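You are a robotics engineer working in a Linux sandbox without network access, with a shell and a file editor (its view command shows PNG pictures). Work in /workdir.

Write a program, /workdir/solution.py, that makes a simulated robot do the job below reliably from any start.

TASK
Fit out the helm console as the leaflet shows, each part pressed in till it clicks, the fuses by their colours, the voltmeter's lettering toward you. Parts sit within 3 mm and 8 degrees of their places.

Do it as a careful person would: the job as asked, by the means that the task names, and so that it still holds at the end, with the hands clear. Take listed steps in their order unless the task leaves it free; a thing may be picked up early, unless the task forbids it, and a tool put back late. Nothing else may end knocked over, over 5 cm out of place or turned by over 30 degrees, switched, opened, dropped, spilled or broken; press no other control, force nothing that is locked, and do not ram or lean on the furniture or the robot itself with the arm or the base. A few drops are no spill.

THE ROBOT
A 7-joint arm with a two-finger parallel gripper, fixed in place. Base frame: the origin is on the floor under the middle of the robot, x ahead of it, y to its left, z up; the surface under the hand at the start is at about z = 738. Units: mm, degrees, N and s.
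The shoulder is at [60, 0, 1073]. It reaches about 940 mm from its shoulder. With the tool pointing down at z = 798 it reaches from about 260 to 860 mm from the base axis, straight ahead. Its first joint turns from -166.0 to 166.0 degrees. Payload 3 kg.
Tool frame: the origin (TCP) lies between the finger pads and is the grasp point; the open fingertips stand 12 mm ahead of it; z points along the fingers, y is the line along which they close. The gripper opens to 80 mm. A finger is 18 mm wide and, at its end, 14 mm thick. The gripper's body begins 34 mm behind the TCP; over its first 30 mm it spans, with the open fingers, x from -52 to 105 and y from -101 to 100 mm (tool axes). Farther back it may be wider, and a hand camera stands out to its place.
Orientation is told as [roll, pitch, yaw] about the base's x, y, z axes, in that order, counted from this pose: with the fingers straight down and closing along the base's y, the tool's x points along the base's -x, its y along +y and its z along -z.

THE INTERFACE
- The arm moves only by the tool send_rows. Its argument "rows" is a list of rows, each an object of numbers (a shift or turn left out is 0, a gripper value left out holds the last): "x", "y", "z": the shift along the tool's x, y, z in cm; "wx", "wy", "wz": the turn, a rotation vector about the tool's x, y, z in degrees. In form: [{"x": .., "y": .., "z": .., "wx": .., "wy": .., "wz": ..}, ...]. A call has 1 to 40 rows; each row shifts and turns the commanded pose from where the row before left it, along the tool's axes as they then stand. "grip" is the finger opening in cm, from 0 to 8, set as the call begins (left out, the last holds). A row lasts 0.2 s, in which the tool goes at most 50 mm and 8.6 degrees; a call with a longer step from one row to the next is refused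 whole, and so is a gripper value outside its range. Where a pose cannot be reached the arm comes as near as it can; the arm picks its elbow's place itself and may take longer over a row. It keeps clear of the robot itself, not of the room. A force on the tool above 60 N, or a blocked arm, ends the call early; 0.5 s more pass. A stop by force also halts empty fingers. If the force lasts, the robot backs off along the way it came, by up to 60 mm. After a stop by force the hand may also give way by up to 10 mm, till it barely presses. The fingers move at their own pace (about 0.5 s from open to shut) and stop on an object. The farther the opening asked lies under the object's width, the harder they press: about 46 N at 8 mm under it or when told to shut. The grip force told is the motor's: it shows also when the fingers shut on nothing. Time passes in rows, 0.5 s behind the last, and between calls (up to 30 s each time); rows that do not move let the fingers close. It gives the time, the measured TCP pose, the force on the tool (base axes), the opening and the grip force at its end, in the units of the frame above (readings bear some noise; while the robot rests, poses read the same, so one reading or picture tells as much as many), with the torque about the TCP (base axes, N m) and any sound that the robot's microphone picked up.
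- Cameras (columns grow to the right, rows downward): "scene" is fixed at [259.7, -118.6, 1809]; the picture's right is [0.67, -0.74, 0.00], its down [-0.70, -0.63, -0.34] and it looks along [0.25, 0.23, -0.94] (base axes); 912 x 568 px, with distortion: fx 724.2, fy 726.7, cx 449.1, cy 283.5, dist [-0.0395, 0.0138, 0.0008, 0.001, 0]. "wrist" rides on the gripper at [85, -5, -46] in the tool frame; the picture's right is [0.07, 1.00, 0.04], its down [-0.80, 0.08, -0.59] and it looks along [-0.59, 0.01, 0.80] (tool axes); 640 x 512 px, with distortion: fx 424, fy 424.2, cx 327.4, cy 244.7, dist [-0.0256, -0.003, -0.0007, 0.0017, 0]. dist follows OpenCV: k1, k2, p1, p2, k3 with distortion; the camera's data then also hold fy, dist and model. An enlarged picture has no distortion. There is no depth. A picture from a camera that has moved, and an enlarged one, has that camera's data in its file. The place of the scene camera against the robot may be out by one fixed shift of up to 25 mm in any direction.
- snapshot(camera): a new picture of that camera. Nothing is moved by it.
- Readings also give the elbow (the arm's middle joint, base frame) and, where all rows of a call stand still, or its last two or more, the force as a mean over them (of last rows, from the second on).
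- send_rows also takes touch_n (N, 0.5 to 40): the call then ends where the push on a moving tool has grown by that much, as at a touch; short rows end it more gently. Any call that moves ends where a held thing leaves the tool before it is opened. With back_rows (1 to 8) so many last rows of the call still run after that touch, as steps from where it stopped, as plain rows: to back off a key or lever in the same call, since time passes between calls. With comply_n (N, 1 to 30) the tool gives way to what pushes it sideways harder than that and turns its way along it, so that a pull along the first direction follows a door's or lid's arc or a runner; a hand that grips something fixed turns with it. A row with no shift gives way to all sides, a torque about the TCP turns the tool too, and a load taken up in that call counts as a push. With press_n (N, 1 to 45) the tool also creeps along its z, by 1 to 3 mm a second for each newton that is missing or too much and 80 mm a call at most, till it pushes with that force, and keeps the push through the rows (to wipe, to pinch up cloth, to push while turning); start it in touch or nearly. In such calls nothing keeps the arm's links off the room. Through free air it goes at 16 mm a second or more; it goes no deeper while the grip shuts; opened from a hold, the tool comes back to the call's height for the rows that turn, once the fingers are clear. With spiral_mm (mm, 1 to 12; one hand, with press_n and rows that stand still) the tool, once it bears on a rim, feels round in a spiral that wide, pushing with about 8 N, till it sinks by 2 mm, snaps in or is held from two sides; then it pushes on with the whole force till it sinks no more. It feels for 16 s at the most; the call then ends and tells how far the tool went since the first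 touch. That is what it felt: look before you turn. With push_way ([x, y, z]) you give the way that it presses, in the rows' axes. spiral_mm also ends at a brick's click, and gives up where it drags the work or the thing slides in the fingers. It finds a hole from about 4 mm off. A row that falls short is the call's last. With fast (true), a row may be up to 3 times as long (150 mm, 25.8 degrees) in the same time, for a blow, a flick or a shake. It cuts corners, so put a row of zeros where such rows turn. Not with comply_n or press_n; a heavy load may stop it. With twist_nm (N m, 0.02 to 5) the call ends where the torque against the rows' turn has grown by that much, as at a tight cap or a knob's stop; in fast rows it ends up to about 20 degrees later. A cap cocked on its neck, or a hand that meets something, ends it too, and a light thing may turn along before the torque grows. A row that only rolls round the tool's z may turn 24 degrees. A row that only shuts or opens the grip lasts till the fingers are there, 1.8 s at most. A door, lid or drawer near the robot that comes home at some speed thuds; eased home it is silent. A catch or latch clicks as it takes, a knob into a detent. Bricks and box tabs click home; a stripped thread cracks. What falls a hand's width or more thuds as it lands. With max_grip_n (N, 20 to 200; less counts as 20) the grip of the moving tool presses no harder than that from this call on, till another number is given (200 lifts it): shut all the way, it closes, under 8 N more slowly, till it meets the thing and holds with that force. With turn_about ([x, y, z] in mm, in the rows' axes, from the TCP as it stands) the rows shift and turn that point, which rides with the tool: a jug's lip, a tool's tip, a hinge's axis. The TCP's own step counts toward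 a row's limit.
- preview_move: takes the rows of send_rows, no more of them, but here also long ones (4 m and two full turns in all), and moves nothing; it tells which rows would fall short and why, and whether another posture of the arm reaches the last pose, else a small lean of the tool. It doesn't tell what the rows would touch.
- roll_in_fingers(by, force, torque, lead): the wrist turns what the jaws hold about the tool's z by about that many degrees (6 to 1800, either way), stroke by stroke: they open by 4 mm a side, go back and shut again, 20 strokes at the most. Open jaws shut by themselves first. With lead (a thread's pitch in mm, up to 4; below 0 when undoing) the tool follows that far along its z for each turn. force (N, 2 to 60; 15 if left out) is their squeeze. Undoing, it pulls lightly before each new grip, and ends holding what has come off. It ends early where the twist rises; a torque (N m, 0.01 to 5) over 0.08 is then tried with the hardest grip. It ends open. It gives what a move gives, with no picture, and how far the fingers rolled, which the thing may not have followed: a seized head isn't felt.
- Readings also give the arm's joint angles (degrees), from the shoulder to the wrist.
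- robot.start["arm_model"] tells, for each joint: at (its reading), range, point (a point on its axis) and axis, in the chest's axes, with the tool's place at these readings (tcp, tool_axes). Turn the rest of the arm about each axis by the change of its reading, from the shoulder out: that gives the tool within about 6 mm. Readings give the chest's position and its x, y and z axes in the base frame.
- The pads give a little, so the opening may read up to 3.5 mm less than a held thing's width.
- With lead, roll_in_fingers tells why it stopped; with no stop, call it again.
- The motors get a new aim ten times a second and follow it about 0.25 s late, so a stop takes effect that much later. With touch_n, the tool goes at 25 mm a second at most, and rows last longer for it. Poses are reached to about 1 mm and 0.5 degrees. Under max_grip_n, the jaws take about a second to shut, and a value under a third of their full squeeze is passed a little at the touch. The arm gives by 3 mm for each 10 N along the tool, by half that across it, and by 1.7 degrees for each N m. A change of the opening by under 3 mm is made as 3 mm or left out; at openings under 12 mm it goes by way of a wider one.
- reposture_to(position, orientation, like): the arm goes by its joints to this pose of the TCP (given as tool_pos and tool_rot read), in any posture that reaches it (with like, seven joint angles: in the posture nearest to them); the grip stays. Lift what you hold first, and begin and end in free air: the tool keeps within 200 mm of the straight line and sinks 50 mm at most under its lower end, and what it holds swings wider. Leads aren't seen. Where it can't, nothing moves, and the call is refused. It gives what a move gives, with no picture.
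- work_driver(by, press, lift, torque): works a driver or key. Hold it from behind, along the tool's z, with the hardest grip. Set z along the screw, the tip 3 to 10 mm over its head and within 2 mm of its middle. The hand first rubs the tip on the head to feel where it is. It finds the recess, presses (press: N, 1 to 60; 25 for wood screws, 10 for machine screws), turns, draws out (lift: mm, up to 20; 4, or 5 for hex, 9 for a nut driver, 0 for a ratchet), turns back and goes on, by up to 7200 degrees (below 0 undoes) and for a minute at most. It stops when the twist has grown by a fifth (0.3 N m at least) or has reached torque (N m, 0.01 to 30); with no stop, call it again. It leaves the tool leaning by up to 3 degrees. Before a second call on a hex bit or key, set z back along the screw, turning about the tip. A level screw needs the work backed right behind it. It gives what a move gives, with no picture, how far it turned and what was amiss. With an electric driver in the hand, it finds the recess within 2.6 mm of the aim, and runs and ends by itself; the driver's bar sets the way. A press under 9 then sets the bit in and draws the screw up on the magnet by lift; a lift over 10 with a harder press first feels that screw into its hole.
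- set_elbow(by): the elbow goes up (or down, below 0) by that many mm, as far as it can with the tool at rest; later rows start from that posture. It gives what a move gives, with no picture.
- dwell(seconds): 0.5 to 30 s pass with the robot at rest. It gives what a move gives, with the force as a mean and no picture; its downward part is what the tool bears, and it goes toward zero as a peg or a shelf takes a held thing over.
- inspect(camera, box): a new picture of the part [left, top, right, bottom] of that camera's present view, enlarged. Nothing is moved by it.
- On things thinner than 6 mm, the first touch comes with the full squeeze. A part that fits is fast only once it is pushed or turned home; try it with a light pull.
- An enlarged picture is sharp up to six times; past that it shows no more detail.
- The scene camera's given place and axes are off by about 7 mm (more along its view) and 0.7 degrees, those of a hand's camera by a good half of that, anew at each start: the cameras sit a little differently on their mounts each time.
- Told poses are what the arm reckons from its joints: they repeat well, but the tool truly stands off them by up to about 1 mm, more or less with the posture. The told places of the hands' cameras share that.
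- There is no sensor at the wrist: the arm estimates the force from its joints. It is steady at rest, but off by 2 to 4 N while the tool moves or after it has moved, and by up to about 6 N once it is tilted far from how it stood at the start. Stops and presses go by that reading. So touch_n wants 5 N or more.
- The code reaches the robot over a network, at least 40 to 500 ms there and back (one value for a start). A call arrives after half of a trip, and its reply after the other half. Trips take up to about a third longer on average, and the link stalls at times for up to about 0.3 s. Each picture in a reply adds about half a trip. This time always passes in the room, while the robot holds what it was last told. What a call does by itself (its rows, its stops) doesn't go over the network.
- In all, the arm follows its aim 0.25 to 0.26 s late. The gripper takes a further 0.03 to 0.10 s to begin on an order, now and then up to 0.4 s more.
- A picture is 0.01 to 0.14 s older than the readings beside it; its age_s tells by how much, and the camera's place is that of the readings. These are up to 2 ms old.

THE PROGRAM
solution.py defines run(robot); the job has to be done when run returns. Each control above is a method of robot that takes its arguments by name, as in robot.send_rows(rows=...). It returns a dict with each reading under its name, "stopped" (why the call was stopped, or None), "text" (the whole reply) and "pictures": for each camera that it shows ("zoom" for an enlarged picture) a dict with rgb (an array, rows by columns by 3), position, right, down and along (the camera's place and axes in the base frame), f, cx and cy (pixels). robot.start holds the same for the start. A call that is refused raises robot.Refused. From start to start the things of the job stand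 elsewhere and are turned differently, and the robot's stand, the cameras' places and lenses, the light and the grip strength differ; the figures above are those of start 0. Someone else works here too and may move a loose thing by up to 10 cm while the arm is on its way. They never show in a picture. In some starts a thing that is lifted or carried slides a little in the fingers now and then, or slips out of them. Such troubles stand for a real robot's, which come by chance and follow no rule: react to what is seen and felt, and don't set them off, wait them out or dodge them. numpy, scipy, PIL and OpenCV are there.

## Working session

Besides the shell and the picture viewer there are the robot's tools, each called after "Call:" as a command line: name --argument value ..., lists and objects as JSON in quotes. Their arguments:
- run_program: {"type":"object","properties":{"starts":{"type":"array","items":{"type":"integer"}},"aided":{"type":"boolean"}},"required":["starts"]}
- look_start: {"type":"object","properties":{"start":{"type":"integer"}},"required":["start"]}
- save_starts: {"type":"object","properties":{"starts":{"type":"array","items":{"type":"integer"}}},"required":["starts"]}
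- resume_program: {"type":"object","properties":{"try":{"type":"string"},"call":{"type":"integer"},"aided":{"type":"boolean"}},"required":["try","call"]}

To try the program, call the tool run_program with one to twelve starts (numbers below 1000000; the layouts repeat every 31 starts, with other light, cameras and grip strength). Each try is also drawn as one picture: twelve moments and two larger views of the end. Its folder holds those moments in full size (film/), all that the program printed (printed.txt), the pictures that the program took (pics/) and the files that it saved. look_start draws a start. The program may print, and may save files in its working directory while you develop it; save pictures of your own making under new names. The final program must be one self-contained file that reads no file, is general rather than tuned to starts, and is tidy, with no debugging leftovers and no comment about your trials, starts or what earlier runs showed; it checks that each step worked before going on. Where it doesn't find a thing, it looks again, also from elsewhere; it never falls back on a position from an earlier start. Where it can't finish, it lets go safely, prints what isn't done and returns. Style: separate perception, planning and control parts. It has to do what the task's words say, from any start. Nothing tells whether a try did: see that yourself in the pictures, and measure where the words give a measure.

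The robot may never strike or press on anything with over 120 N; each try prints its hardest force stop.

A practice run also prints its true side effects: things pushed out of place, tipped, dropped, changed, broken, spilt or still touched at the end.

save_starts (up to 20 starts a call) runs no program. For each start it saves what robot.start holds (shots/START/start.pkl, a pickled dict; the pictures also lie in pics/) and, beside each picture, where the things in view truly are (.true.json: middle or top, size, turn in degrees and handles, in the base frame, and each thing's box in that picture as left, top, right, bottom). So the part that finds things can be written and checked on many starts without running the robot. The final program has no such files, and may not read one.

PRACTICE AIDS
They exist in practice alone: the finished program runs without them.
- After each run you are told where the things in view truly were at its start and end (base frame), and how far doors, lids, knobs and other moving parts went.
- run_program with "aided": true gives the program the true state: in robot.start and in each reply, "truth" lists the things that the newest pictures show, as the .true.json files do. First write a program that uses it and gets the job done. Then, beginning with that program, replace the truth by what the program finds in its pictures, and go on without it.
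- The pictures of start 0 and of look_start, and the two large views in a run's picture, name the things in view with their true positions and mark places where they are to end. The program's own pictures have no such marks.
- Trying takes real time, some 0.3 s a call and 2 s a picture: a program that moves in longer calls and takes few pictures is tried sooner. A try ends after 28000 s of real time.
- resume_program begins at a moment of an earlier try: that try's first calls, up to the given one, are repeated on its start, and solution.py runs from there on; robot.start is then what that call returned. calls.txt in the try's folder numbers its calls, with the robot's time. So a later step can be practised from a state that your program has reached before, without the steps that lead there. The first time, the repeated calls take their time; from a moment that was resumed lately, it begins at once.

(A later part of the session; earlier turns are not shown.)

Call:
run_program --starts '[214,215,216,217,218,219,220,221,222,223,224,225]'

```text
start 214: the program ran to its end; ended at 1928 s after 1160 calls; force stops 0; side effects: none; picture: runs/041_start214/film.png
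truly, at the start (base frame, mm): lamp rocker middle [72.0, 695.0, 755.0], turned -60.0 degrees; lamp rocker middle [482.0, 569.0, 755.0], turned 32.0 degrees; lamp rocker middle [312.0, 605.0, 755.0], turned -141.0 degrees; horn rocker middle [144.0, 618.0, 755.0], turned -137.0 degrees; voltmeter middle [442.0, 630.0, 758.0], turned 98.0 degrees; power outlet barrel middle [428.0, 182.0, 763.0], turned 170.0 degrees; main switch grip middle [225.0, 402.0, 759.0], turned 176.0 degrees; cube relay middle [220.0, 679.0, 757.0], turned 137.0 degrees; cube relay middle [74.0, 549.0, 757.0], turned 54.0 degrees; terminal boot middle [363.0, 762.0, 753.0], turned -45.0 degrees; terminal boot middle [556.0, 509.0, 753.0], turned 37.0 degrees; blade fuse middle [537.0, 221.0, 746.0], turned 41.0 degrees; blade fuse middle [626.0, 398.0, 746.0], turned 94.0 degrees; blade fuse middle [601.0, 290.0, 746.0], turned -88.0 degrees; blade fuse middle [544.0, 280.0, 746.0], turned -155.0 degrees; blade fuse middle [559.0, 125.0, 746.0], turned -87.0 degrees
truly, at the end (base frame, mm): lamp rocker middle [387.0, 386.0, 778.0], turned -48.0 degrees; lamp rocker middle [358.0, 418.0, 778.0], turned -49.0 degrees; lamp rocker middle [330.0, 451.0, 778.0], turned 131.0 degrees; horn rocker middle [416.0, 354.0, 778.0], turned -48.0 degrees; voltmeter middle [380.0, 479.0, 779.0], turned -49.0 degrees; power outlet barrel middle [456.0, 309.0, 776.0], turned 30.0 degrees; main switch grip middle [425.0, 421.0, 799.0], turned -48.0 degrees; cube relay middle [514.0, 412.0, 800.0], turned -49.0 degrees; cube relay middle [546.0, 375.0, 800.0], turned -49.0 degrees; terminal boot middle [472.0, 375.0, 800.0], turned -61.0 degrees; terminal boot middle [505.0, 338.0, 800.0], turned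 -131.0 degrees; blade fuse middle [461.0, 471.0, 796.0], turned -48.0 degrees; blade fuse middle [431.0, 504.0, 796.0], turned -49.0 degrees; blade fuse middle [446.0, 487.0, 796.0], turned -48.0 degrees; blade fuse middle [416.0, 521.0, 796.0], turned -49.0 degrees; blade fuse middle [476.0, 454.0, 796.0], turned -48.0 degrees
black relay: the robot refused a move
black relay: the robot refused a move
red switch grip: the part is not as it was seen
black rocker: there is no room for the hand
All parts are pressed home.

start 215: the program ran to its end; ended at 1591 s after 1048 calls; force stops 0; side effects: none; picture: runs/041_start215/film.png
truly, at the start (base frame, mm): lamp rocker middle [421.0, 268.0, 751.0], turned 172.0 degrees; lamp rocker middle [394.0, 570.0, 751.0], turned -20.0 degrees; lamp rocker middle [475.0, 743.0, 751.0], turned 103.0 degrees; horn rocker middle [846.0, 148.0, 751.0], turned -179.0 degrees; voltmeter middle [641.0, 202.0, 753.0], turned 4.0 degrees; power outlet barrel middle [226.0, 465.0, 759.0], turned 159.0 degrees; main switch grip middle [338.0, 426.0, 755.0], turned 171.0 degrees; cube relay middle [605.0, 575.0, 753.0], turned 106.0 degrees; cube relay middle [234.0, 702.0, 753.0], turned 22.0 degrees; terminal boot middle [463.0, 645.0, 749.0], turned 175.0 degrees; terminal boot middle [394.0, 804.0, 749.0], turned -49.0 degrees; blade fuse middle [728.0, 320.0, 741.0], turned 131.0 degrees; blade fuse middle [753.0, 370.0, 741.0], turned 11.0 degrees; blade fuse middle [872.0, 306.0, 741.0], turned -116.0 degrees; blade fuse middle [582.0, 177.0, 741.0], turned 96.0 degrees; blade fuse middle [722.0, 227.0, 754.0], turned 116.0 degrees
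truly, at the end (base frame, mm): lamp rocker middle [492.0, 381.0, 775.0], turned -45.0 degrees; lamp rocker middle [426.0, 446.0, 775.0], turned 136.0 degrees; lamp rocker middle [459.0, 414.0, 775.0], turned 136.0 degrees; horn rocker middle [525.0, 349.0, 775.0], turned -45.0 degrees; voltmeter middle [478.0, 480.0, 776.0], turned -45.0 degrees; power outlet barrel middle [571.0, 304.0, 773.0], turned 113.0 degrees; main switch grip middle [530.0, 421.0, 797.0], turned -45.0 degrees; cube relay middle [662.0, 381.0, 798.0], turned -45.0 degrees; cube relay middle [625.0, 418.0, 798.0], turned -44.0 degrees; terminal boot middle [584.0, 376.0, 798.0], turned 34.0 degrees; terminal boot middle [621.0, 339.0, 798.0], turned 19.0 degrees; blade fuse middle [513.0, 528.0, 794.0], turned -45.0 degrees; blade fuse middle [531.0, 511.0, 794.0], turned -45.0 degrees; blade fuse middle [548.0, 494.0, 794.0], turned -45.0 degrees; blade fuse middle [565.0, 477.0, 794.0], turned -44.0 degrees; blade fuse middle [582.0, 460.0, 794.0], turned -44.0 degrees
black rocker: something lies where the part was to be set down
red rocker: the part slipped out of the fingers
All parts are pressed home.

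start 216: the program ran to its end; ended at 569 s after 395 calls; force stops 0; side effects: none; picture: runs/041_start216/film.png
truly, at the start (base frame, mm): lamp rocker middle [537.0, -116.0, 752.0], turned -79.0 degrees; lamp rocker middle [842.0, -48.0, 752.0], turned -134.0 degrees; lamp rocker middle [544.0, 123.0, 752.0], turned -158.0 degrees; horn rocker middle [853.0, -126.0, 752.0], turned 36.0 degrees; voltmeter middle [828.0, 276.0, 755.0], turned 72.0 degrees; power outlet barrel middle [718.0, -382.0, 760.0], turned -163.0 degrees; main switch grip middle [537.0, 300.0, 756.0], turned 178.0 degrees; cube relay middle [818.0, 24.0, 754.0], turned -73.0 degrees; cube relay middle [787.0, 198.0, 754.0], turned 105.0 degrees; terminal boot middle [560.0, 347.0, 750.0], turned 117.0 degrees; terminal boot middle [653.0, 262.0, 750.0], turned -79.0 degrees; blade fuse middle [729.0, -251.0, 743.0], turned 46.0 degrees; blade fuse middle [686.0, -297.0, 743.0], turned 137.0 degrees; blade fuse middle [665.0, -377.0, 743.0], turned -149.0 degrees; blade fuse middle [811.0, -216.0, 743.0], turned 69.0 degrees; blade fuse middle [563.0, -236.0, 755.0], turned 84.0 degrees
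truly, at the end (base frame, mm): lamp rocker middle [537.0, -116.0, 752.0], turned -79.0 degrees; lamp rocker middle [842.0, -48.0, 752.0], turned -134.0 degrees; lamp rocker middle [544.0, 123.0, 752.0], turned -158.0 degrees; horn rocker middle [853.0, -126.0, 752.0], turned 36.0 degrees; voltmeter middle [828.0, 276.0, 755.0], turned 72.0 degrees; power outlet barrel middle [718.0, -382.0, 760.0], turned -163.0 degrees; main switch grip middle [537.0, 300.0, 756.0], turned 178.0 degrees; cube relay middle [818.0, 24.0, 754.0], turned -73.0 degrees; cube relay middle [787.0, 198.0, 754.0], turned 105.0 degrees; terminal boot middle [560.0, 347.0, 750.0], turned 117.0 degrees; terminal boot middle [653.0, 262.0, 750.0], turned -79.0 degrees; blade fuse middle [758.0, -20.0, 794.0], turned -87.0 degrees; blade fuse middle [756.0, 27.0, 794.0], turned -87.0 degrees; blade fuse middle [756.0, 4.0, 794.0], turned -87.0 degrees; blade fuse middle [754.0, 51.0, 794.0], turned -87.0 degrees; blade fuse middle [563.0, -236.0, 755.0], turned 84.0 degrees
Not fitted: green fuse, clear cover, black relay, black relay, red switch grip, black voltmeter, red boot, black boot, black rocker, black rocker, black rocker, red rocker, black outlet

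start 217: the program ran to its end; ended at 1595 s after 979 calls; force stops 0; side effects: none; picture: runs/041_start217/film.png
truly, at the start (base frame, mm): lamp rocker middle [387.0, 518.0, 749.0], turned 90.0 degrees; lamp rocker middle [510.0, 354.0, 749.0], turned -127.0 degrees; lamp rocker middle [591.0, 491.0, 749.0], turned -177.0 degrees; horn rocker middle [411.0, 105.0, 749.0], turned 39.0 degrees; voltmeter middle [383.0, 330.0, 751.0], turned 85.0 degrees; power outlet barrel middle [644.0, 395.0, 756.0], turned 62.0 degrees; main switch grip middle [706.0, 418.0, 753.0], turned 139.0 degrees; cube relay middle [394.0, 424.0, 751.0], turned -128.0 degrees; cube relay middle [470.0, 553.0, 751.0], turned 25.0 degrees; terminal boot middle [351.0, 109.0, 747.0], turned 36.0 degrees; terminal boot middle [496.0, 476.0, 747.0], turned 157.0 degrees; blade fuse middle [640.0, -160.0, 740.0], turned 179.0 degrees; blade fuse middle [643.0, -42.0, 740.0], turned 64.0 degrees; blade fuse middle [720.0, -210.0, 740.0], turned -55.0 degrees; blade fuse middle [594.0, -55.0, 740.0], turned 96.0 degrees; blade fuse middle [511.0, -40.0, 740.0], turned -167.0 degrees
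truly, at the end (base frame, mm): lamp rocker middle [482.0, 178.0, 771.0], turned -87.0 degrees; lamp rocker middle [480.0, 222.0, 771.0], turned 93.0 degrees; lamp rocker middle [485.0, 135.0, 771.0], turned 93.0 degrees; horn rocker middle [487.0, 92.0, 771.0], turned -87.0 degrees; voltmeter middle [537.0, 213.0, 772.0], turned -87.0 degrees; power outlet barrel middle [490.0, 31.0, 770.0], turned -24.0 degrees; main switch grip middle [536.0, 139.0, 792.0], turned -87.0 degrees; cube relay middle [600.0, 76.0, 794.0], turned -87.0 degrees; cube relay middle [603.0, 27.0, 794.0], turned -87.0 degrees; terminal boot middle [545.0, 73.0, 793.0], turned 97.0 degrees; terminal boot middle [547.0, 24.0, 793.0], turned -48.0 degrees; blade fuse middle [596.0, 156.0, 790.0], turned -87.0 degrees; blade fuse middle [593.0, 200.0, 790.0], turned -84.0 degrees; blade fuse middle [594.0, 178.0, 790.0], turned -87.0 degrees; blade fuse middle [593.0, 223.0, 790.0], turned -86.0 degrees; blade fuse middle [597.0, 133.0, 790.0], turned -87.0 degrees
black rocker: the grasp missed
All parts are pressed home.

start 218: the program ran to its end; ended at 1497 s after 923 calls; force stops 0; side effects: none; picture: runs/041_start218/film.png
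truly, at the start (base frame, mm): lamp rocker middle [729.0, 152.0, 758.0], turned 160.0 degrees; lamp rocker middle [655.0, 73.0, 758.0], turned -46.0 degrees; lamp rocker middle [748.0, 323.0, 758.0], turned -45.0 degrees; horn rocker middle [540.0, 154.0, 758.0], turned -40.0 degrees; voltmeter middle [467.0, 275.0, 761.0], turned -173.0 degrees; power outlet barrel middle [609.0, 326.0, 766.0], turned 67.0 degrees; main switch grip middle [416.0, -332.0, 762.0], turned -88.0 degrees; cube relay middle [679.0, 169.0, 760.0], turned -86.0 degrees; cube relay middle [697.0, 271.0, 760.0], turned -125.0 degrees; terminal boot middle [699.0, -310.0, 756.0], turned 128.0 degrees; terminal boot middle [442.0, -104.0, 756.0], turned 168.0 degrees; blade fuse middle [499.0, -394.0, 748.0], turned 130.0 degrees; blade fuse middle [703.0, -372.0, 748.0], turned -91.0 degrees; blade fuse middle [414.0, -424.0, 748.0], turned 1.0 degrees; blade fuse middle [638.0, -353.0, 748.0], turned -119.0 degrees; fuse cover middle [827.0, -380.0, 760.0], turned 110.0 degrees
truly, at the end (base frame, mm): lamp rocker middle [568.0, 14.0, 783.0], turned 85.0 degrees; lamp rocker middle [559.0, -81.0, 783.0], turned -95.0 degrees; lamp rocker middle [564.0, -34.0, 783.0], turned 85.0 degrees; horn rocker middle [555.0, -129.0, 783.0], turned -95.0 degrees; voltmeter middle [629.0, -5.0, 784.0], turned -96.0 degrees; power outlet barrel middle [548.0, -195.0, 781.0], turned -149.0 degrees; main switch grip middle [616.0, -86.0, 806.0], turned 85.0 degrees; cube relay middle [670.0, -219.0, 807.0], turned -96.0 degrees; cube relay middle [676.0, -164.0, 807.0], turned -96.0 degrees; terminal boot middle [614.0, -159.0, 807.0], turned -60.0 degrees; terminal boot middle [609.0, -213.0,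 807.0], turned 72.0 degrees; blade fuse middle [691.0, -3.0, 803.0], turned -95.0 degrees; blade fuse middle [688.0, -28.0, 803.0], turned -96.0 degrees; blade fuse middle [686.0, -53.0, 803.0], turned -96.0 degrees; blade fuse middle [683.0, -77.0, 803.0], turned 84.0 degrees; blade fuse middle [681.0, -102.0, 803.0], turned -96.0 degrees
All parts are pressed home.

start 219: the program ran to its end; ended at 1628 s after 1095 calls; force stops 0; side effects: none; picture: runs/041_start219/film.png
truly, at the start (base frame, mm): lamp rocker middle [325.0, 828.0, 761.0], turned -163.0 degrees; lamp rocker middle [176.0, 618.0, 761.0], turned -84.0 degrees; lamp rocker middle [18.0, 600.0, 761.0], turned -91.0 degrees; horn rocker middle [331.0, 718.0, 761.0], turned -171.0 degrees; voltmeter middle [120.0, 531.0, 763.0], turned 24.0 degrees; power outlet barrel middle [256.0, 687.0, 769.0], turned -166.0 degrees; main switch grip middle [290.0, 343.0, 765.0], turned -133.0 degrees; cube relay middle [174.0, 402.0, 763.0], turned -71.0 degrees; cube relay middle [217.0, 567.0, 763.0], turned 108.0 degrees; terminal boot middle [327.0, 225.0, 759.0], turned 173.0 degrees; terminal boot middle [399.0, 201.0, 759.0], turned 93.0 degrees; blade fuse middle [437.0, 240.0, 751.0], turned -45.0 degrees; blade fuse middle [609.0, 357.0, 751.0], turned 14.0 degrees; blade fuse middle [609.0, 90.0, 751.0], turned -78.0 degrees; blade fuse middle [527.0, 288.0, 751.0], turned 0.0 degrees; blade fuse middle [569.0, 152.0, 751.0], turned 149.0 degrees
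truly, at the end (base frame, mm): lamp rocker middle [368.0, 402.0, 786.0], turned -38.0 degrees; lamp rocker middle [292.0, 462.0, 786.0], turned 142.0 degrees; lamp rocker middle [330.0, 432.0, 786.0], turned 142.0 degrees; horn rocker middle [406.0, 372.0, 786.0], turned -39.0 degrees; voltmeter middle [342.0, 503.0, 787.0], turned -38.0 degrees; power outlet barrel middle [459.0, 330.0, 784.0], turned 6.0 degrees; main switch grip middle [403.0, 448.0, 809.0], turned 142.0 degrees; cube relay middle [546.0, 422.0, 811.0], turned 141.0 degrees; cube relay middle [503.0, 455.0, 811.0], turned -39.0 degrees; terminal boot middle [464.0, 407.0, 810.0], turned -76.0 degrees; terminal boot middle [507.0, 373.0, 810.0], turned -67.0 degrees; blade fuse middle [433.0, 510.0, 806.0], turned -38.0 degrees; blade fuse middle [394.0, 541.0, 806.0], turned -39.0 degrees; blade fuse middle [413.0, 525.0, 806.0], turned -39.0 degrees; blade fuse middle [374.0, 557.0, 806.0], turned -39.0 degrees; blade fuse middle [453.0, 494.0, 806.0], turned -38.0 degrees
black relay: the part slipped out of the fingers
black relay: the arm stopped on its way: the held thing left the tool; the commanded pose is now the measured one
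All parts are pressed home.

start 220: the program ran to its end; ended at 1454 s after 824 calls; force stops 1, the hardest at 60 N; side effects: none; picture: runs/041_start220/film.png
truly, at the start (base frame, mm): lamp rocker middle [689.0, 454.0, 743.0], turned -47.0 degrees; lamp rocker middle [381.0, 273.0, 743.0], turned -98.0 degrees; lamp rocker middle [639.0, 329.0, 743.0], turned -122.0 degrees; horn rocker middle [333.0, 455.0, 743.0], turned -176.0 degrees; voltmeter middle [416.0, -222.0, 746.0], turned 132.0 degrees; power outlet barrel middle [627.0, 191.0, 751.0], turned -150.0 degrees; main switch grip middle [589.0, 489.0, 747.0], turned 82.0 degrees; cube relay middle [479.0, 365.0, 745.0], turned 90.0 degrees; cube relay middle [396.0, 356.0, 745.0], turned 13.0 degrees; terminal boot middle [534.0, 391.0, 741.0], turned 104.0 degrees; terminal boot middle [446.0, -115.0, 741.0], turned 78.0 degrees; blade fuse middle [317.0, -216.0, 734.0], turned -78.0 degrees; blade fuse middle [489.0, -102.0, 734.0], turned -146.0 degrees; blade fuse middle [569.0, -279.0, 734.0], turned 77.0 degrees; blade fuse middle [496.0, -201.0, 746.0], turned 88.0 degrees; blade fuse middle [360.0, -234.0, 734.0], turned 118.0 degrees
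truly, at the end (base frame, mm): lamp rocker middle [446.0, 82.0, 766.0], turned 92.0 degrees; lamp rocker middle [444.0, 127.0, 766.0], turned -88.0 degrees; lamp rocker middle [443.0, 171.0, 766.0], turned 92.0 degrees; horn rocker middle [448.0, 37.0, 766.0], turned -87.0 degrees; voltmeter middle [501.0, 161.0, 767.0], turned -88.0 degrees; power outlet barrel middle [450.0, -25.0, 765.0], turned 124.0 degrees; main switch grip middle [499.0, 85.0, 788.0], turned -88.0 degrees; cube relay middle [566.0, -32.0, 789.0], turned -88.0 degrees; cube relay middle [564.0, 19.0, 789.0], turned -88.0 degrees; terminal boot middle [507.0, 17.0, 789.0], turned -71.0 degrees; terminal boot middle [509.0, -34.0, 789.0], turned -159.0 degrees; blade fuse middle [558.0, 171.0, 785.0], turned -88.0 degrees; blade fuse middle [559.0, 148.0, 785.0], turned -88.0 degrees; blade fuse middle [560.0, 125.0, 785.0], turned -88.0 degrees; blade fuse middle [561.0, 101.0, 785.0], turned -88.0 degrees; blade fuse middle [562.0, 77.0, 785.0], turned -88.0 degrees
All parts are pressed home.

start 221: the program ran to its end; ended at 1651 s after 939 calls; force stops 1, the hardest at 60 N; side effects: none; picture: runs/041_start221/film.png
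truly, at the start (base frame, mm): lamp rocker middle [489.0, 198.0, 754.0], turned -140.0 degrees; lamp rocker middle [517.0, 426.0, 754.0], turned -96.0 degrees; lamp rocker middle [602.0, 372.0, 754.0], turned -133.0 degrees; horn rocker middle [877.0, 339.0, 754.0], turned -123.0 degrees; voltmeter middle [709.0, -352.0, 757.0], turned 85.0 degrees; power outlet barrel middle [764.0, 247.0, 762.0], turned -39.0 degrees; main switch grip middle [452.0, 470.0, 758.0], turned 78.0 degrees; cube relay middle [461.0, 268.0, 756.0], turned 155.0 degrees; cube relay middle [532.0, -133.0, 756.0], turned -23.0 degrees; terminal boot middle [667.0, 386.0, 752.0], turned 175.0 degrees; terminal boot middle [767.0, 399.0, 752.0], turned -140.0 degrees; blade fuse middle [752.0, -275.0, 744.0], turned 101.0 degrees; blade fuse middle [721.0, -159.0, 744.0], turned 7.0 degrees; blade fuse middle [519.0, -185.0, 744.0], turned 95.0 degrees; blade fuse middle [786.0, -165.0, 744.0], turned 134.0 degrees; blade fuse middle [810.0, -217.0, 744.0], turned 170.0 degrees
truly, at the end (base frame, mm): lamp rocker middle [572.0, 76.0, 778.0], turned 91.0 degrees; lamp rocker middle [571.0, 122.0, 778.0], turned 91.0 degrees; lamp rocker middle [570.0, 168.0, 778.0], turned 91.0 degrees; horn rocker middle [573.0, 29.0, 778.0], turned -89.0 degrees; voltmeter middle [631.0, 156.0, 779.0], turned -89.0 degrees; power outlet barrel middle [574.0, -35.0, 776.0], turned 144.0 degrees; main switch grip middle [627.0, 78.0, 800.0], turned -89.0 degrees; cube relay middle [693.0, 8.0, 802.0], turned -89.0 degrees; cube relay middle [694.0, -43.0, 802.0], turned -89.0 degrees; terminal boot middle [634.0, 7.0, 801.0], turned 85.0 degrees; terminal boot middle [635.0, -45.0, 801.0], turned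 -172.0 degrees; blade fuse middle [691.0, 93.0, 797.0], turned -89.0 degrees; blade fuse middle [690.0, 142.0, 797.0], turned -89.0 degrees; blade fuse middle [690.0, 117.0, 797.0], turned -89.0 degrees; blade fuse middle [690.0, 166.0, 797.0], turned -89.0 degrees; blade fuse middle [692.0, 69.0, 797.0], turned -89.0 degrees
All parts are pressed home.

start 222: the program ran to its end; ended at 1437 s after 957 calls; force stops 0; side effects: none; picture: runs/041_start222/film.png
truly, at the start (base frame, mm): lamp rocker middle [588.0, 415.0, 760.0], turned -128.0 degrees; lamp rocker middle [776.0, 181.0, 760.0], turned -118.0 degrees; lamp rocker middle [642.0, 313.0, 760.0], turned 119.0 degrees; horn rocker middle [804.0, -311.0, 760.0], turned 96.0 degrees; voltmeter middle [633.0, 235.0, 763.0], turned 9.0 degrees; power outlet barrel middle [491.0, 276.0, 768.0], turned 153.0 degrees; main switch grip middle [810.0, 239.0, 764.0], turned -74.0 degrees; cube relay middle [481.0, 197.0, 762.0], turned 19.0 degrees; cube relay middle [644.0, 499.0, 762.0], turned 85.0 degrees; terminal boot middle [761.0, 418.0, 759.0], turned -69.0 degrees; terminal boot middle [791.0, -203.0, 759.0], turned 11.0 degrees; blade fuse middle [718.0, -286.0, 763.0], turned 83.0 degrees; blade fuse middle [786.0, -104.0, 751.0], turned -108.0 degrees; blade fuse middle [610.0, -297.0, 751.0], turned -29.0 degrees; blade fuse middle [738.0, -141.0, 751.0], turned -28.0 degrees; blade fuse middle [519.0, -109.0, 751.0], turned -154.0 degrees
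truly, at the end (base frame, mm): lamp rocker middle [568.0, 100.0, 783.0], turned -85.0 degrees; lamp rocker middle [571.0, 57.0, 783.0], turned 95.0 degrees; lamp rocker middle [564.0, 143.0, 783.0], turned 95.0 degrees; horn rocker middle [575.0, 14.0, 783.0], turned -85.0 degrees; voltmeter middle [621.0, 135.0, 783.0], turned -85.0 degrees; power outlet barrel middle [580.0, -45.0, 781.0], turned -20.0 degrees; main switch grip middle [622.0, 62.0, 804.0], turned -85.0 degrees; cube relay middle [692.0, -46.0, 805.0], turned -85.0 degrees; cube relay middle [688.0, 3.0, 805.0], turned -85.0 degrees; terminal boot middle [633.0, -2.0, 804.0], turned 56.0 degrees; terminal boot middle [637.0, -51.0, 804.0], turned -159.0 degrees; blade fuse middle [680.0, 81.0, 801.0], turned -85.0 degrees; blade fuse middle [677.0, 125.0, 801.0], turned -85.0 degrees; blade fuse middle [678.0, 103.0, 801.0], turned -85.0 degrees; blade fuse middle [675.0, 148.0, 801.0], turned -85.0 degrees; blade fuse middle [682.0, 58.0, 801.0], turned -85.0 degrees
All parts are pressed home.

start 223: the program ran to its end; ended at 1716 s after 1043 calls; force stops 1, the hardest at 65 N; side effects: none; picture: runs/041_start223/film.png
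truly, at the start (base frame, mm): lamp rocker middle [355.0, 742.0, 745.0], turned 153.0 degrees; lamp rocker middle [341.0, 634.0, 745.0], turned 135.0 degrees; lamp rocker middle [299.0, 326.0, 745.0], turned 43.0 degrees; horn rocker middle [505.0, 574.0, 745.0], turned -76.0 degrees; voltmeter middle [426.0, 640.0, 748.0], turned -99.0 degrees; power outlet barrel middle [408.0, 811.0, 754.0], turned -58.0 degrees; main switch grip middle [484.0, 137.0, 749.0], turned -127.0 degrees; cube relay middle [156.0, 625.0, 747.0], turned -150.0 degrees; cube relay middle [213.0, 374.0, 747.0], turned -164.0 degrees; terminal boot middle [728.0, 17.0, 743.0], turned -67.0 degrees; terminal boot middle [585.0, 476.0, 743.0], turned 87.0 degrees; blade fuse middle [731.0, 214.0, 735.0], turned -52.0 degrees; blade fuse middle [695.0, 318.0, 735.0], turned -81.0 degrees; blade fuse middle [612.0, 57.0, 735.0], turned 81.0 degrees; blade fuse middle [582.0, 233.0, 735.0], turned 92.0 degrees; blade fuse middle [556.0, 92.0, 735.0], turned -26.0 degrees
truly, at the end (base frame, mm): lamp rocker middle [433.0, 338.0, 771.0], turned -51.0 degrees; lamp rocker middle [371.0, 415.0, 771.0], turned 129.0 degrees; lamp rocker middle [402.0, 377.0, 771.0], turned 129.0 degrees; horn rocker middle [464.0, 299.0, 771.0], turned -51.0 degrees; voltmeter middle [430.0, 445.0, 772.0], turned -52.0 degrees; power outlet barrel middle [507.0, 245.0, 769.0], turned 68.0 degrees; main switch grip middle [478.0, 376.0, 795.0], turned 129.0 degrees; cube relay middle [614.0, 316.0, 796.0], turned -51.0 degrees; cube relay middle [579.0, 360.0, 796.0], turned -51.0 degrees; terminal boot middle [530.0, 320.0, 796.0], turned -56.0 degrees; terminal boot middle [565.0, 277.0, 796.0], turned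 98.0 degrees; blade fuse middle [522.0, 430.0, 791.0], turned -51.0 degrees; blade fuse middle [490.0, 471.0, 792.0], turned 129.0 degrees; blade fuse middle [506.0, 451.0, 791.0], turned -51.0 degrees; blade fuse middle [474.0, 491.0, 792.0], turned -50.0 degrees; blade fuse middle [539.0, 411.0, 791.0], turned -51.0 degrees
blue fuse: the arm stopped on its way: the held thing left the tool; the commanded pose is now the measured one
black relay: the part slipped out of the fingers
red switch grip: the part is not as it was seen
black rocker: the part slipped out of the fingers
All parts are pressed home.

start 224: the program ran to its end; ended at 1456 s after 877 calls; force stops 1, the hardest at 98 N; side effects: none; picture: runs/041_start224/film.png
truly, at the start (base frame, mm): lamp rocker middle [-14.0, 629.0, 747.0], turned -42.0 degrees; lamp rocker middle [363.0, 662.0, 747.0], turned -18.0 degrees; lamp rocker middle [570.0, 145.0, 747.0], turned -33.0 degrees; horn rocker middle [45.0, 815.0, 747.0], turned 73.0 degrees; voltmeter middle [184.0, 692.0, 750.0], turned 21.0 degrees; power outlet barrel middle [71.0, 731.0, 756.0], turned 61.0 degrees; main switch grip middle [284.0, 694.0, 752.0], turned -60.0 degrees; cube relay middle [162.0, 755.0, 750.0], turned -163.0 degrees; cube relay middle [190.0, 608.0, 750.0], turned 46.0 degrees; terminal boot middle [553.0, 264.0, 746.0], turned 154.0 degrees; terminal boot middle [139.0, 483.0, 746.0], turned 42.0 degrees; blade fuse middle [510.0, 224.0, 738.0], turned -91.0 degrees; blade fuse middle [300.0, 275.0, 738.0], turned -78.0 degrees; blade fuse middle [450.0, 313.0, 738.0], turned -176.0 degrees; blade fuse middle [620.0, 382.0, 738.0], turned -67.0 degrees; blade fuse middle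 [377.0, 186.0, 738.0], turned -135.0 degrees
truly, at the end (base frame, mm): lamp rocker middle [260.0, 500.0, 771.0], turned 140.0 degrees; lamp rocker middle [295.0, 470.0, 771.0], turned 140.0 degrees; lamp rocker middle [225.0, 530.0, 771.0], turned 140.0 degrees; horn rocker middle [330.0, 441.0, 771.0], turned -41.0 degrees; voltmeter middle [273.0, 567.0, 772.0], turned -40.0 degrees; power outlet barrel middle [380.0, 399.0, 770.0], turned 18.0 degrees; main switch grip middle [330.0, 513.0, 794.0], turned -40.0 degrees; cube relay middle [465.0, 484.0, 795.0], turned -40.0 degrees; cube relay middle [425.0, 517.0, 795.0], turned -40.0 degrees; terminal boot middle [387.0, 472.0, 795.0], turned -5.0 degrees; terminal boot middle [427.0, 438.0, 795.0], turned -93.0 degrees; blade fuse middle [360.0, 571.0, 791.0], turned -40.0 degrees; blade fuse middle [323.0, 602.0, 791.0], turned -40.0 degrees; blade fuse middle [342.0, 587.0, 791.0], turned -40.0 degrees; blade fuse middle [305.0, 618.0, 791.0], turned -40.0 degrees; blade fuse middle [378.0, 556.0, 791.0], turned -40.0 degrees
black relay: the arm stopped on its way: the held thing left the tool; the commanded pose is now the measured one
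All parts are pressed home.

start 225: the program ran to its end; ended at 1578 s after 1002 calls; force stops 1, the hardest at 60 N; side effects: none; picture: runs/041_start225/film.png
truly, at the start (base frame, mm): lamp rocker middle [479.0, 562.0, 747.0], turned 174.0 degrees; lamp rocker middle [330.0, 779.0, 747.0], turned 25.0 degrees; lamp rocker middle [288.0, 667.0, 747.0], turned -28.0 degrees; horn rocker middle [345.0, 529.0, 747.0], turned -53.0 degrees; voltmeter middle [465.0, 684.0, 749.0], turned 80.0 degrees; power outlet barrel middle [259.0, 601.0, 755.0], turned -21.0 degrees; main switch grip middle [538.0, 728.0, 751.0], turned -167.0 degrees; cube relay middle [297.0, 474.0, 749.0], turned -122.0 degrees; cube relay middle [559.0, 618.0, 749.0], turned -102.0 degrees; terminal boot middle [874.0, 253.0, 745.0], turned -107.0 degrees; terminal boot middle [486.0, 238.0, 745.0], turned -19.0 degrees; blade fuse middle [810.0, 212.0, 737.0], turned -81.0 degrees; blade fuse middle [559.0, 207.0, 737.0], turned 155.0 degrees; blade fuse middle [724.0, 92.0, 737.0], turned 86.0 degrees; blade fuse middle [793.0, 311.0, 737.0], turned 43.0 degrees; blade fuse middle [652.0, 167.0, 737.0], turned 170.0 degrees
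truly, at the end (base frame, mm): lamp rocker middle [528.0, 388.0, 771.0], turned 128.0 degrees; lamp rocker middle [498.0, 426.0, 771.0], turned 128.0 degrees; lamp rocker middle [468.0, 464.0, 771.0], turned 128.0 degrees; horn rocker middle [557.0, 350.0, 771.0], turned -52.0 degrees; voltmeter middle [526.0, 492.0, 772.0], turned -52.0 degrees; power outlet barrel middle [599.0, 297.0, 770.0], turned -163.0 degrees; main switch grip middle [572.0, 424.0, 795.0], turned 128.0 degrees; cube relay middle [670.0, 408.0, 796.0], turned -52.0 degrees; cube relay middle [704.0, 365.0, 796.0], turned -52.0 degrees; terminal boot middle [622.0, 370.0, 796.0], turned 80.0 degrees; terminal boot middle [655.0, 327.0, 796.0], turned -160.0 degrees; blade fuse middle [616.0, 477.0, 792.0], turned -52.0 degrees; blade fuse middle [585.0, 517.0, 792.0], turned -52.0 degrees; blade fuse middle [600.0, 497.0, 792.0], turned -52.0 degrees; blade fuse middle [569.0, 537.0, 792.0], turned -52.0 degrees; blade fuse middle [631.0, 457.0, 792.0], turned -52.0 degrees
All parts are pressed home.
```

```bash
cd /workdir; ls runs | tail -15; wc -l src/*.py; tail -60 runs/041_start216/log.txt | cut -c1-220
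```

```text
039_start213
040_start208
040_start213
041_start214
041_start215
041_start216
041_start217
041_start218
041_start219
041_start220
041_start221
041_start222
041_start223
041_start224
041_start225
   183 src/a_geometry.py
   162 src/b_kit.py
   241 src/c_vision.py
   484 src/d_things.py
   316 src/e_planning.py
   412 src/f_grasps.py
   148 src/g_arm.py
   506 src/h_job.py
  2452 total
[343]     send {'grip': 2.51} [755.7  27.2 880.4] F [-1.1 -1.6 -0.1] gap 25.1  
[344]     repo  [ 799.7 -249.4  861.5] F [ 1.6 -0.9 -2.4] gap 25.1  
[345]     repo  [ 799.4 -249.2  816.5] F [ 0.  -1.1 -2.1] gap 25.1  
[347] CONFIRM fuse True [-0.9 -0.  -0.  -0.   0.   0.4]
[348]     send {'grip': 2.51} [ 799.2 -249.4  816.3] F [-0.6 -1.  -2.4] gap 25.1  
[349]     send {'touch_n': 8} [ 804.2 -235.4  782.4] F [ 0.3 -1.8 -2.5] gap 25.1  
[350]     send {'touch_n': 7} [ 807.2 -226.4  758.7] F [ 1.7 -2.1 -1.5] gap 25.1  
[351] CONFIRM fuse True [-0.  -0.1 -0.   0.   0.  -0.3]
[352]     send {'touch_n': 6} [ 807.2 -226.5  755.9] F [ 0.3  0.6 -0.9] gap 25.1 stopped in row 7: touch 
[353]     send {'grip': 0.0} [ 807.2 -226.5  755.9] F [ 0.5  0.4 -1.4] gap 17.7  
[354] INHAND [ 0.1  0.2  0.1 -0.3  0.1  0.2] origin [ 0.3  0.  -0. ] 0.96
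[355]     send  [ 807.2 -226.9  766.2] F [ 0.6 -1.4 -2.7] gap 17.7  
[356]     send  [ 798.4 -249.1  816.1] F [-1.  -1.2 -2.1] gap 17.7  
[356] END take None
[356] BEGIN insert
[357]     repo  [ 797.9 -248.2  860.4] F [-1.3 -0.6 -3.8] gap 17.7  
[358]     repo  [798.4 -79.9 858.2] F [ 0.  -1.8 -3.8] gap 17.7  
[359]     repo  [755.5  40.  866.1] F [-0.5 -3.3 -3.3] gap 17.7  
[360] CONSOLE [-0.2  0.   0.2]
[361] INHAND [ 0.3 -0.2  1.   0.2  0.3 -0. ] origin [ 0.3  0.3 -1. ] 0.84
[361] HOME [755.7  39.6 807.7] red fuse lean 37 proud 0.0 entry 6.5
[362]     send {'touch_n': 9} [756.   40.  821.9] F [-0.8 -0.1 -3.1] gap 17.7  
[363]     send {'touch_n': 7} [755.9  39.8 814. ] F [-0.9 -1.7 -1.1] gap 17.7 stopped in row 9: touch 
[364]     send  [755.8  39.5 813. ] F [ 0.1 -1.3  4.6] gap 17.7  
[365]     send  [755.6  39.6 812.3] F [ 1.5 -1.6  8.7] gap 17.7  
[366]     send  [755.6  39.3 810.7] F [ 0.8 -1.9 10.1] gap 17.7  
[367]     send  [755.7  39.3 810.7] F [-0.3 -1.2 -0.3] gap 17.7  
[367] TAP fuse [755.7  39.6 807.7] below rim 3.4
[368]     send  [755.6  39.3 810.7] F [-1.2 -1.8  4.9] gap 17.7  
[369]     send  [755.6  39.2 810.7] F [-1.2 -0.2 10.1] gap 17.7  
[370]     send  [755.5  39.2 810.6] F [-1.2 -1.  13.7] gap 17.7  
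[371]     send  [755.6  39.1 810.5] F [ 2.  -0.1 18. ] gap 17.7  
[372]     send  [755.2  39.  807.7] F [ 3.7  0.  17. ] gap 17.7  {'heard': 'snap'}
[373]     send  [755.2  39.1 807.8] F [ 0.6 -0.7  1.1] gap 17.7  
[374]     send {'grip': 2.41} [755.1  39.2 807. ] F [ 0.9 -1.8 -1.8] gap 23.7  
[375]     send  [756.6  18.  869. ] F [-1.3  0.  -2.3] gap 23.7  
[376]     send {'grip': 0.0} [756.7  18.2 869.1] F [-1.2  0.  -2.1] gap 0.0  
[376] END insert None
[376] BEGIN press
[376] HOME [755.3  50.2 815.9] red fuse press
[377]     send {'grip': 0.0} [756.7  18.2 869.1] F [-1.3  0.  -2.1] gap 0.0  
[378]     repo  [754.9  50.4 876.7] F [-1.6 -0.5 -1.1] gap 0.0  
[379] CONSOLE [-0.2  0.   0.1]
[380]     send {'touch_n': 8} [755.   50.2 826.3] F [-1.2 -0.5  0.1] gap 0.0  
[381]     send {'touch_n': 7} [755.   50.  816.8] F [-1.3 -1.8  0. ] gap 0.0 stopped in row 9: touch 
[382]     send  [755.   50.  816.7] F [-1.2 -1.7  5.6] gap 0.0  
[383]     send  [755.   49.6 816.5] F [-1.9 -1.4 10.1] gap 0.0  
[384]     send  [754.9  49.6 816.4] F [-2.  -1.6 16.4] gap 0.0  
[385]     send  [754.6  49.5 816.3] F [-2.1 -2.9 20.9] gap 0.0  
[386]     send  [754.6  49.4 816.2] F [-2.9 -2.4 26.5] gap 0.0  
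[387]     send  [754.6  49.4 816.2] F [-1.6 -2.5 32.2] gap 0.0  
[388]     send  [754.6  49.4 816.2] F [ 0.2 -2.8 36.8] gap 0.0  
[389]     send  [754.6  49.4 816.1] F [-1.7 -2.8 40.4] gap 0.0  
[390]     send  [754.9  51.  816.3] F [-0.6 -0.3  0.8] gap 0.0  
[391]     send {'grip': 0.0} [754.9  50.9 816.3] F [-0.6  0.1  0.6] gap 0.0  
[392]     send  [755.2  49.9 880.9] F [-1.2 -1.5 -2.1] gap 0.0  
[392] END press None
[392] SEAT red fuse True
[393]     repo  [ 724.5  -89.9 1026.3] F [ 1.4 -1.  -1.4] gap 0.0  
[394] cpu 60.326486165
```

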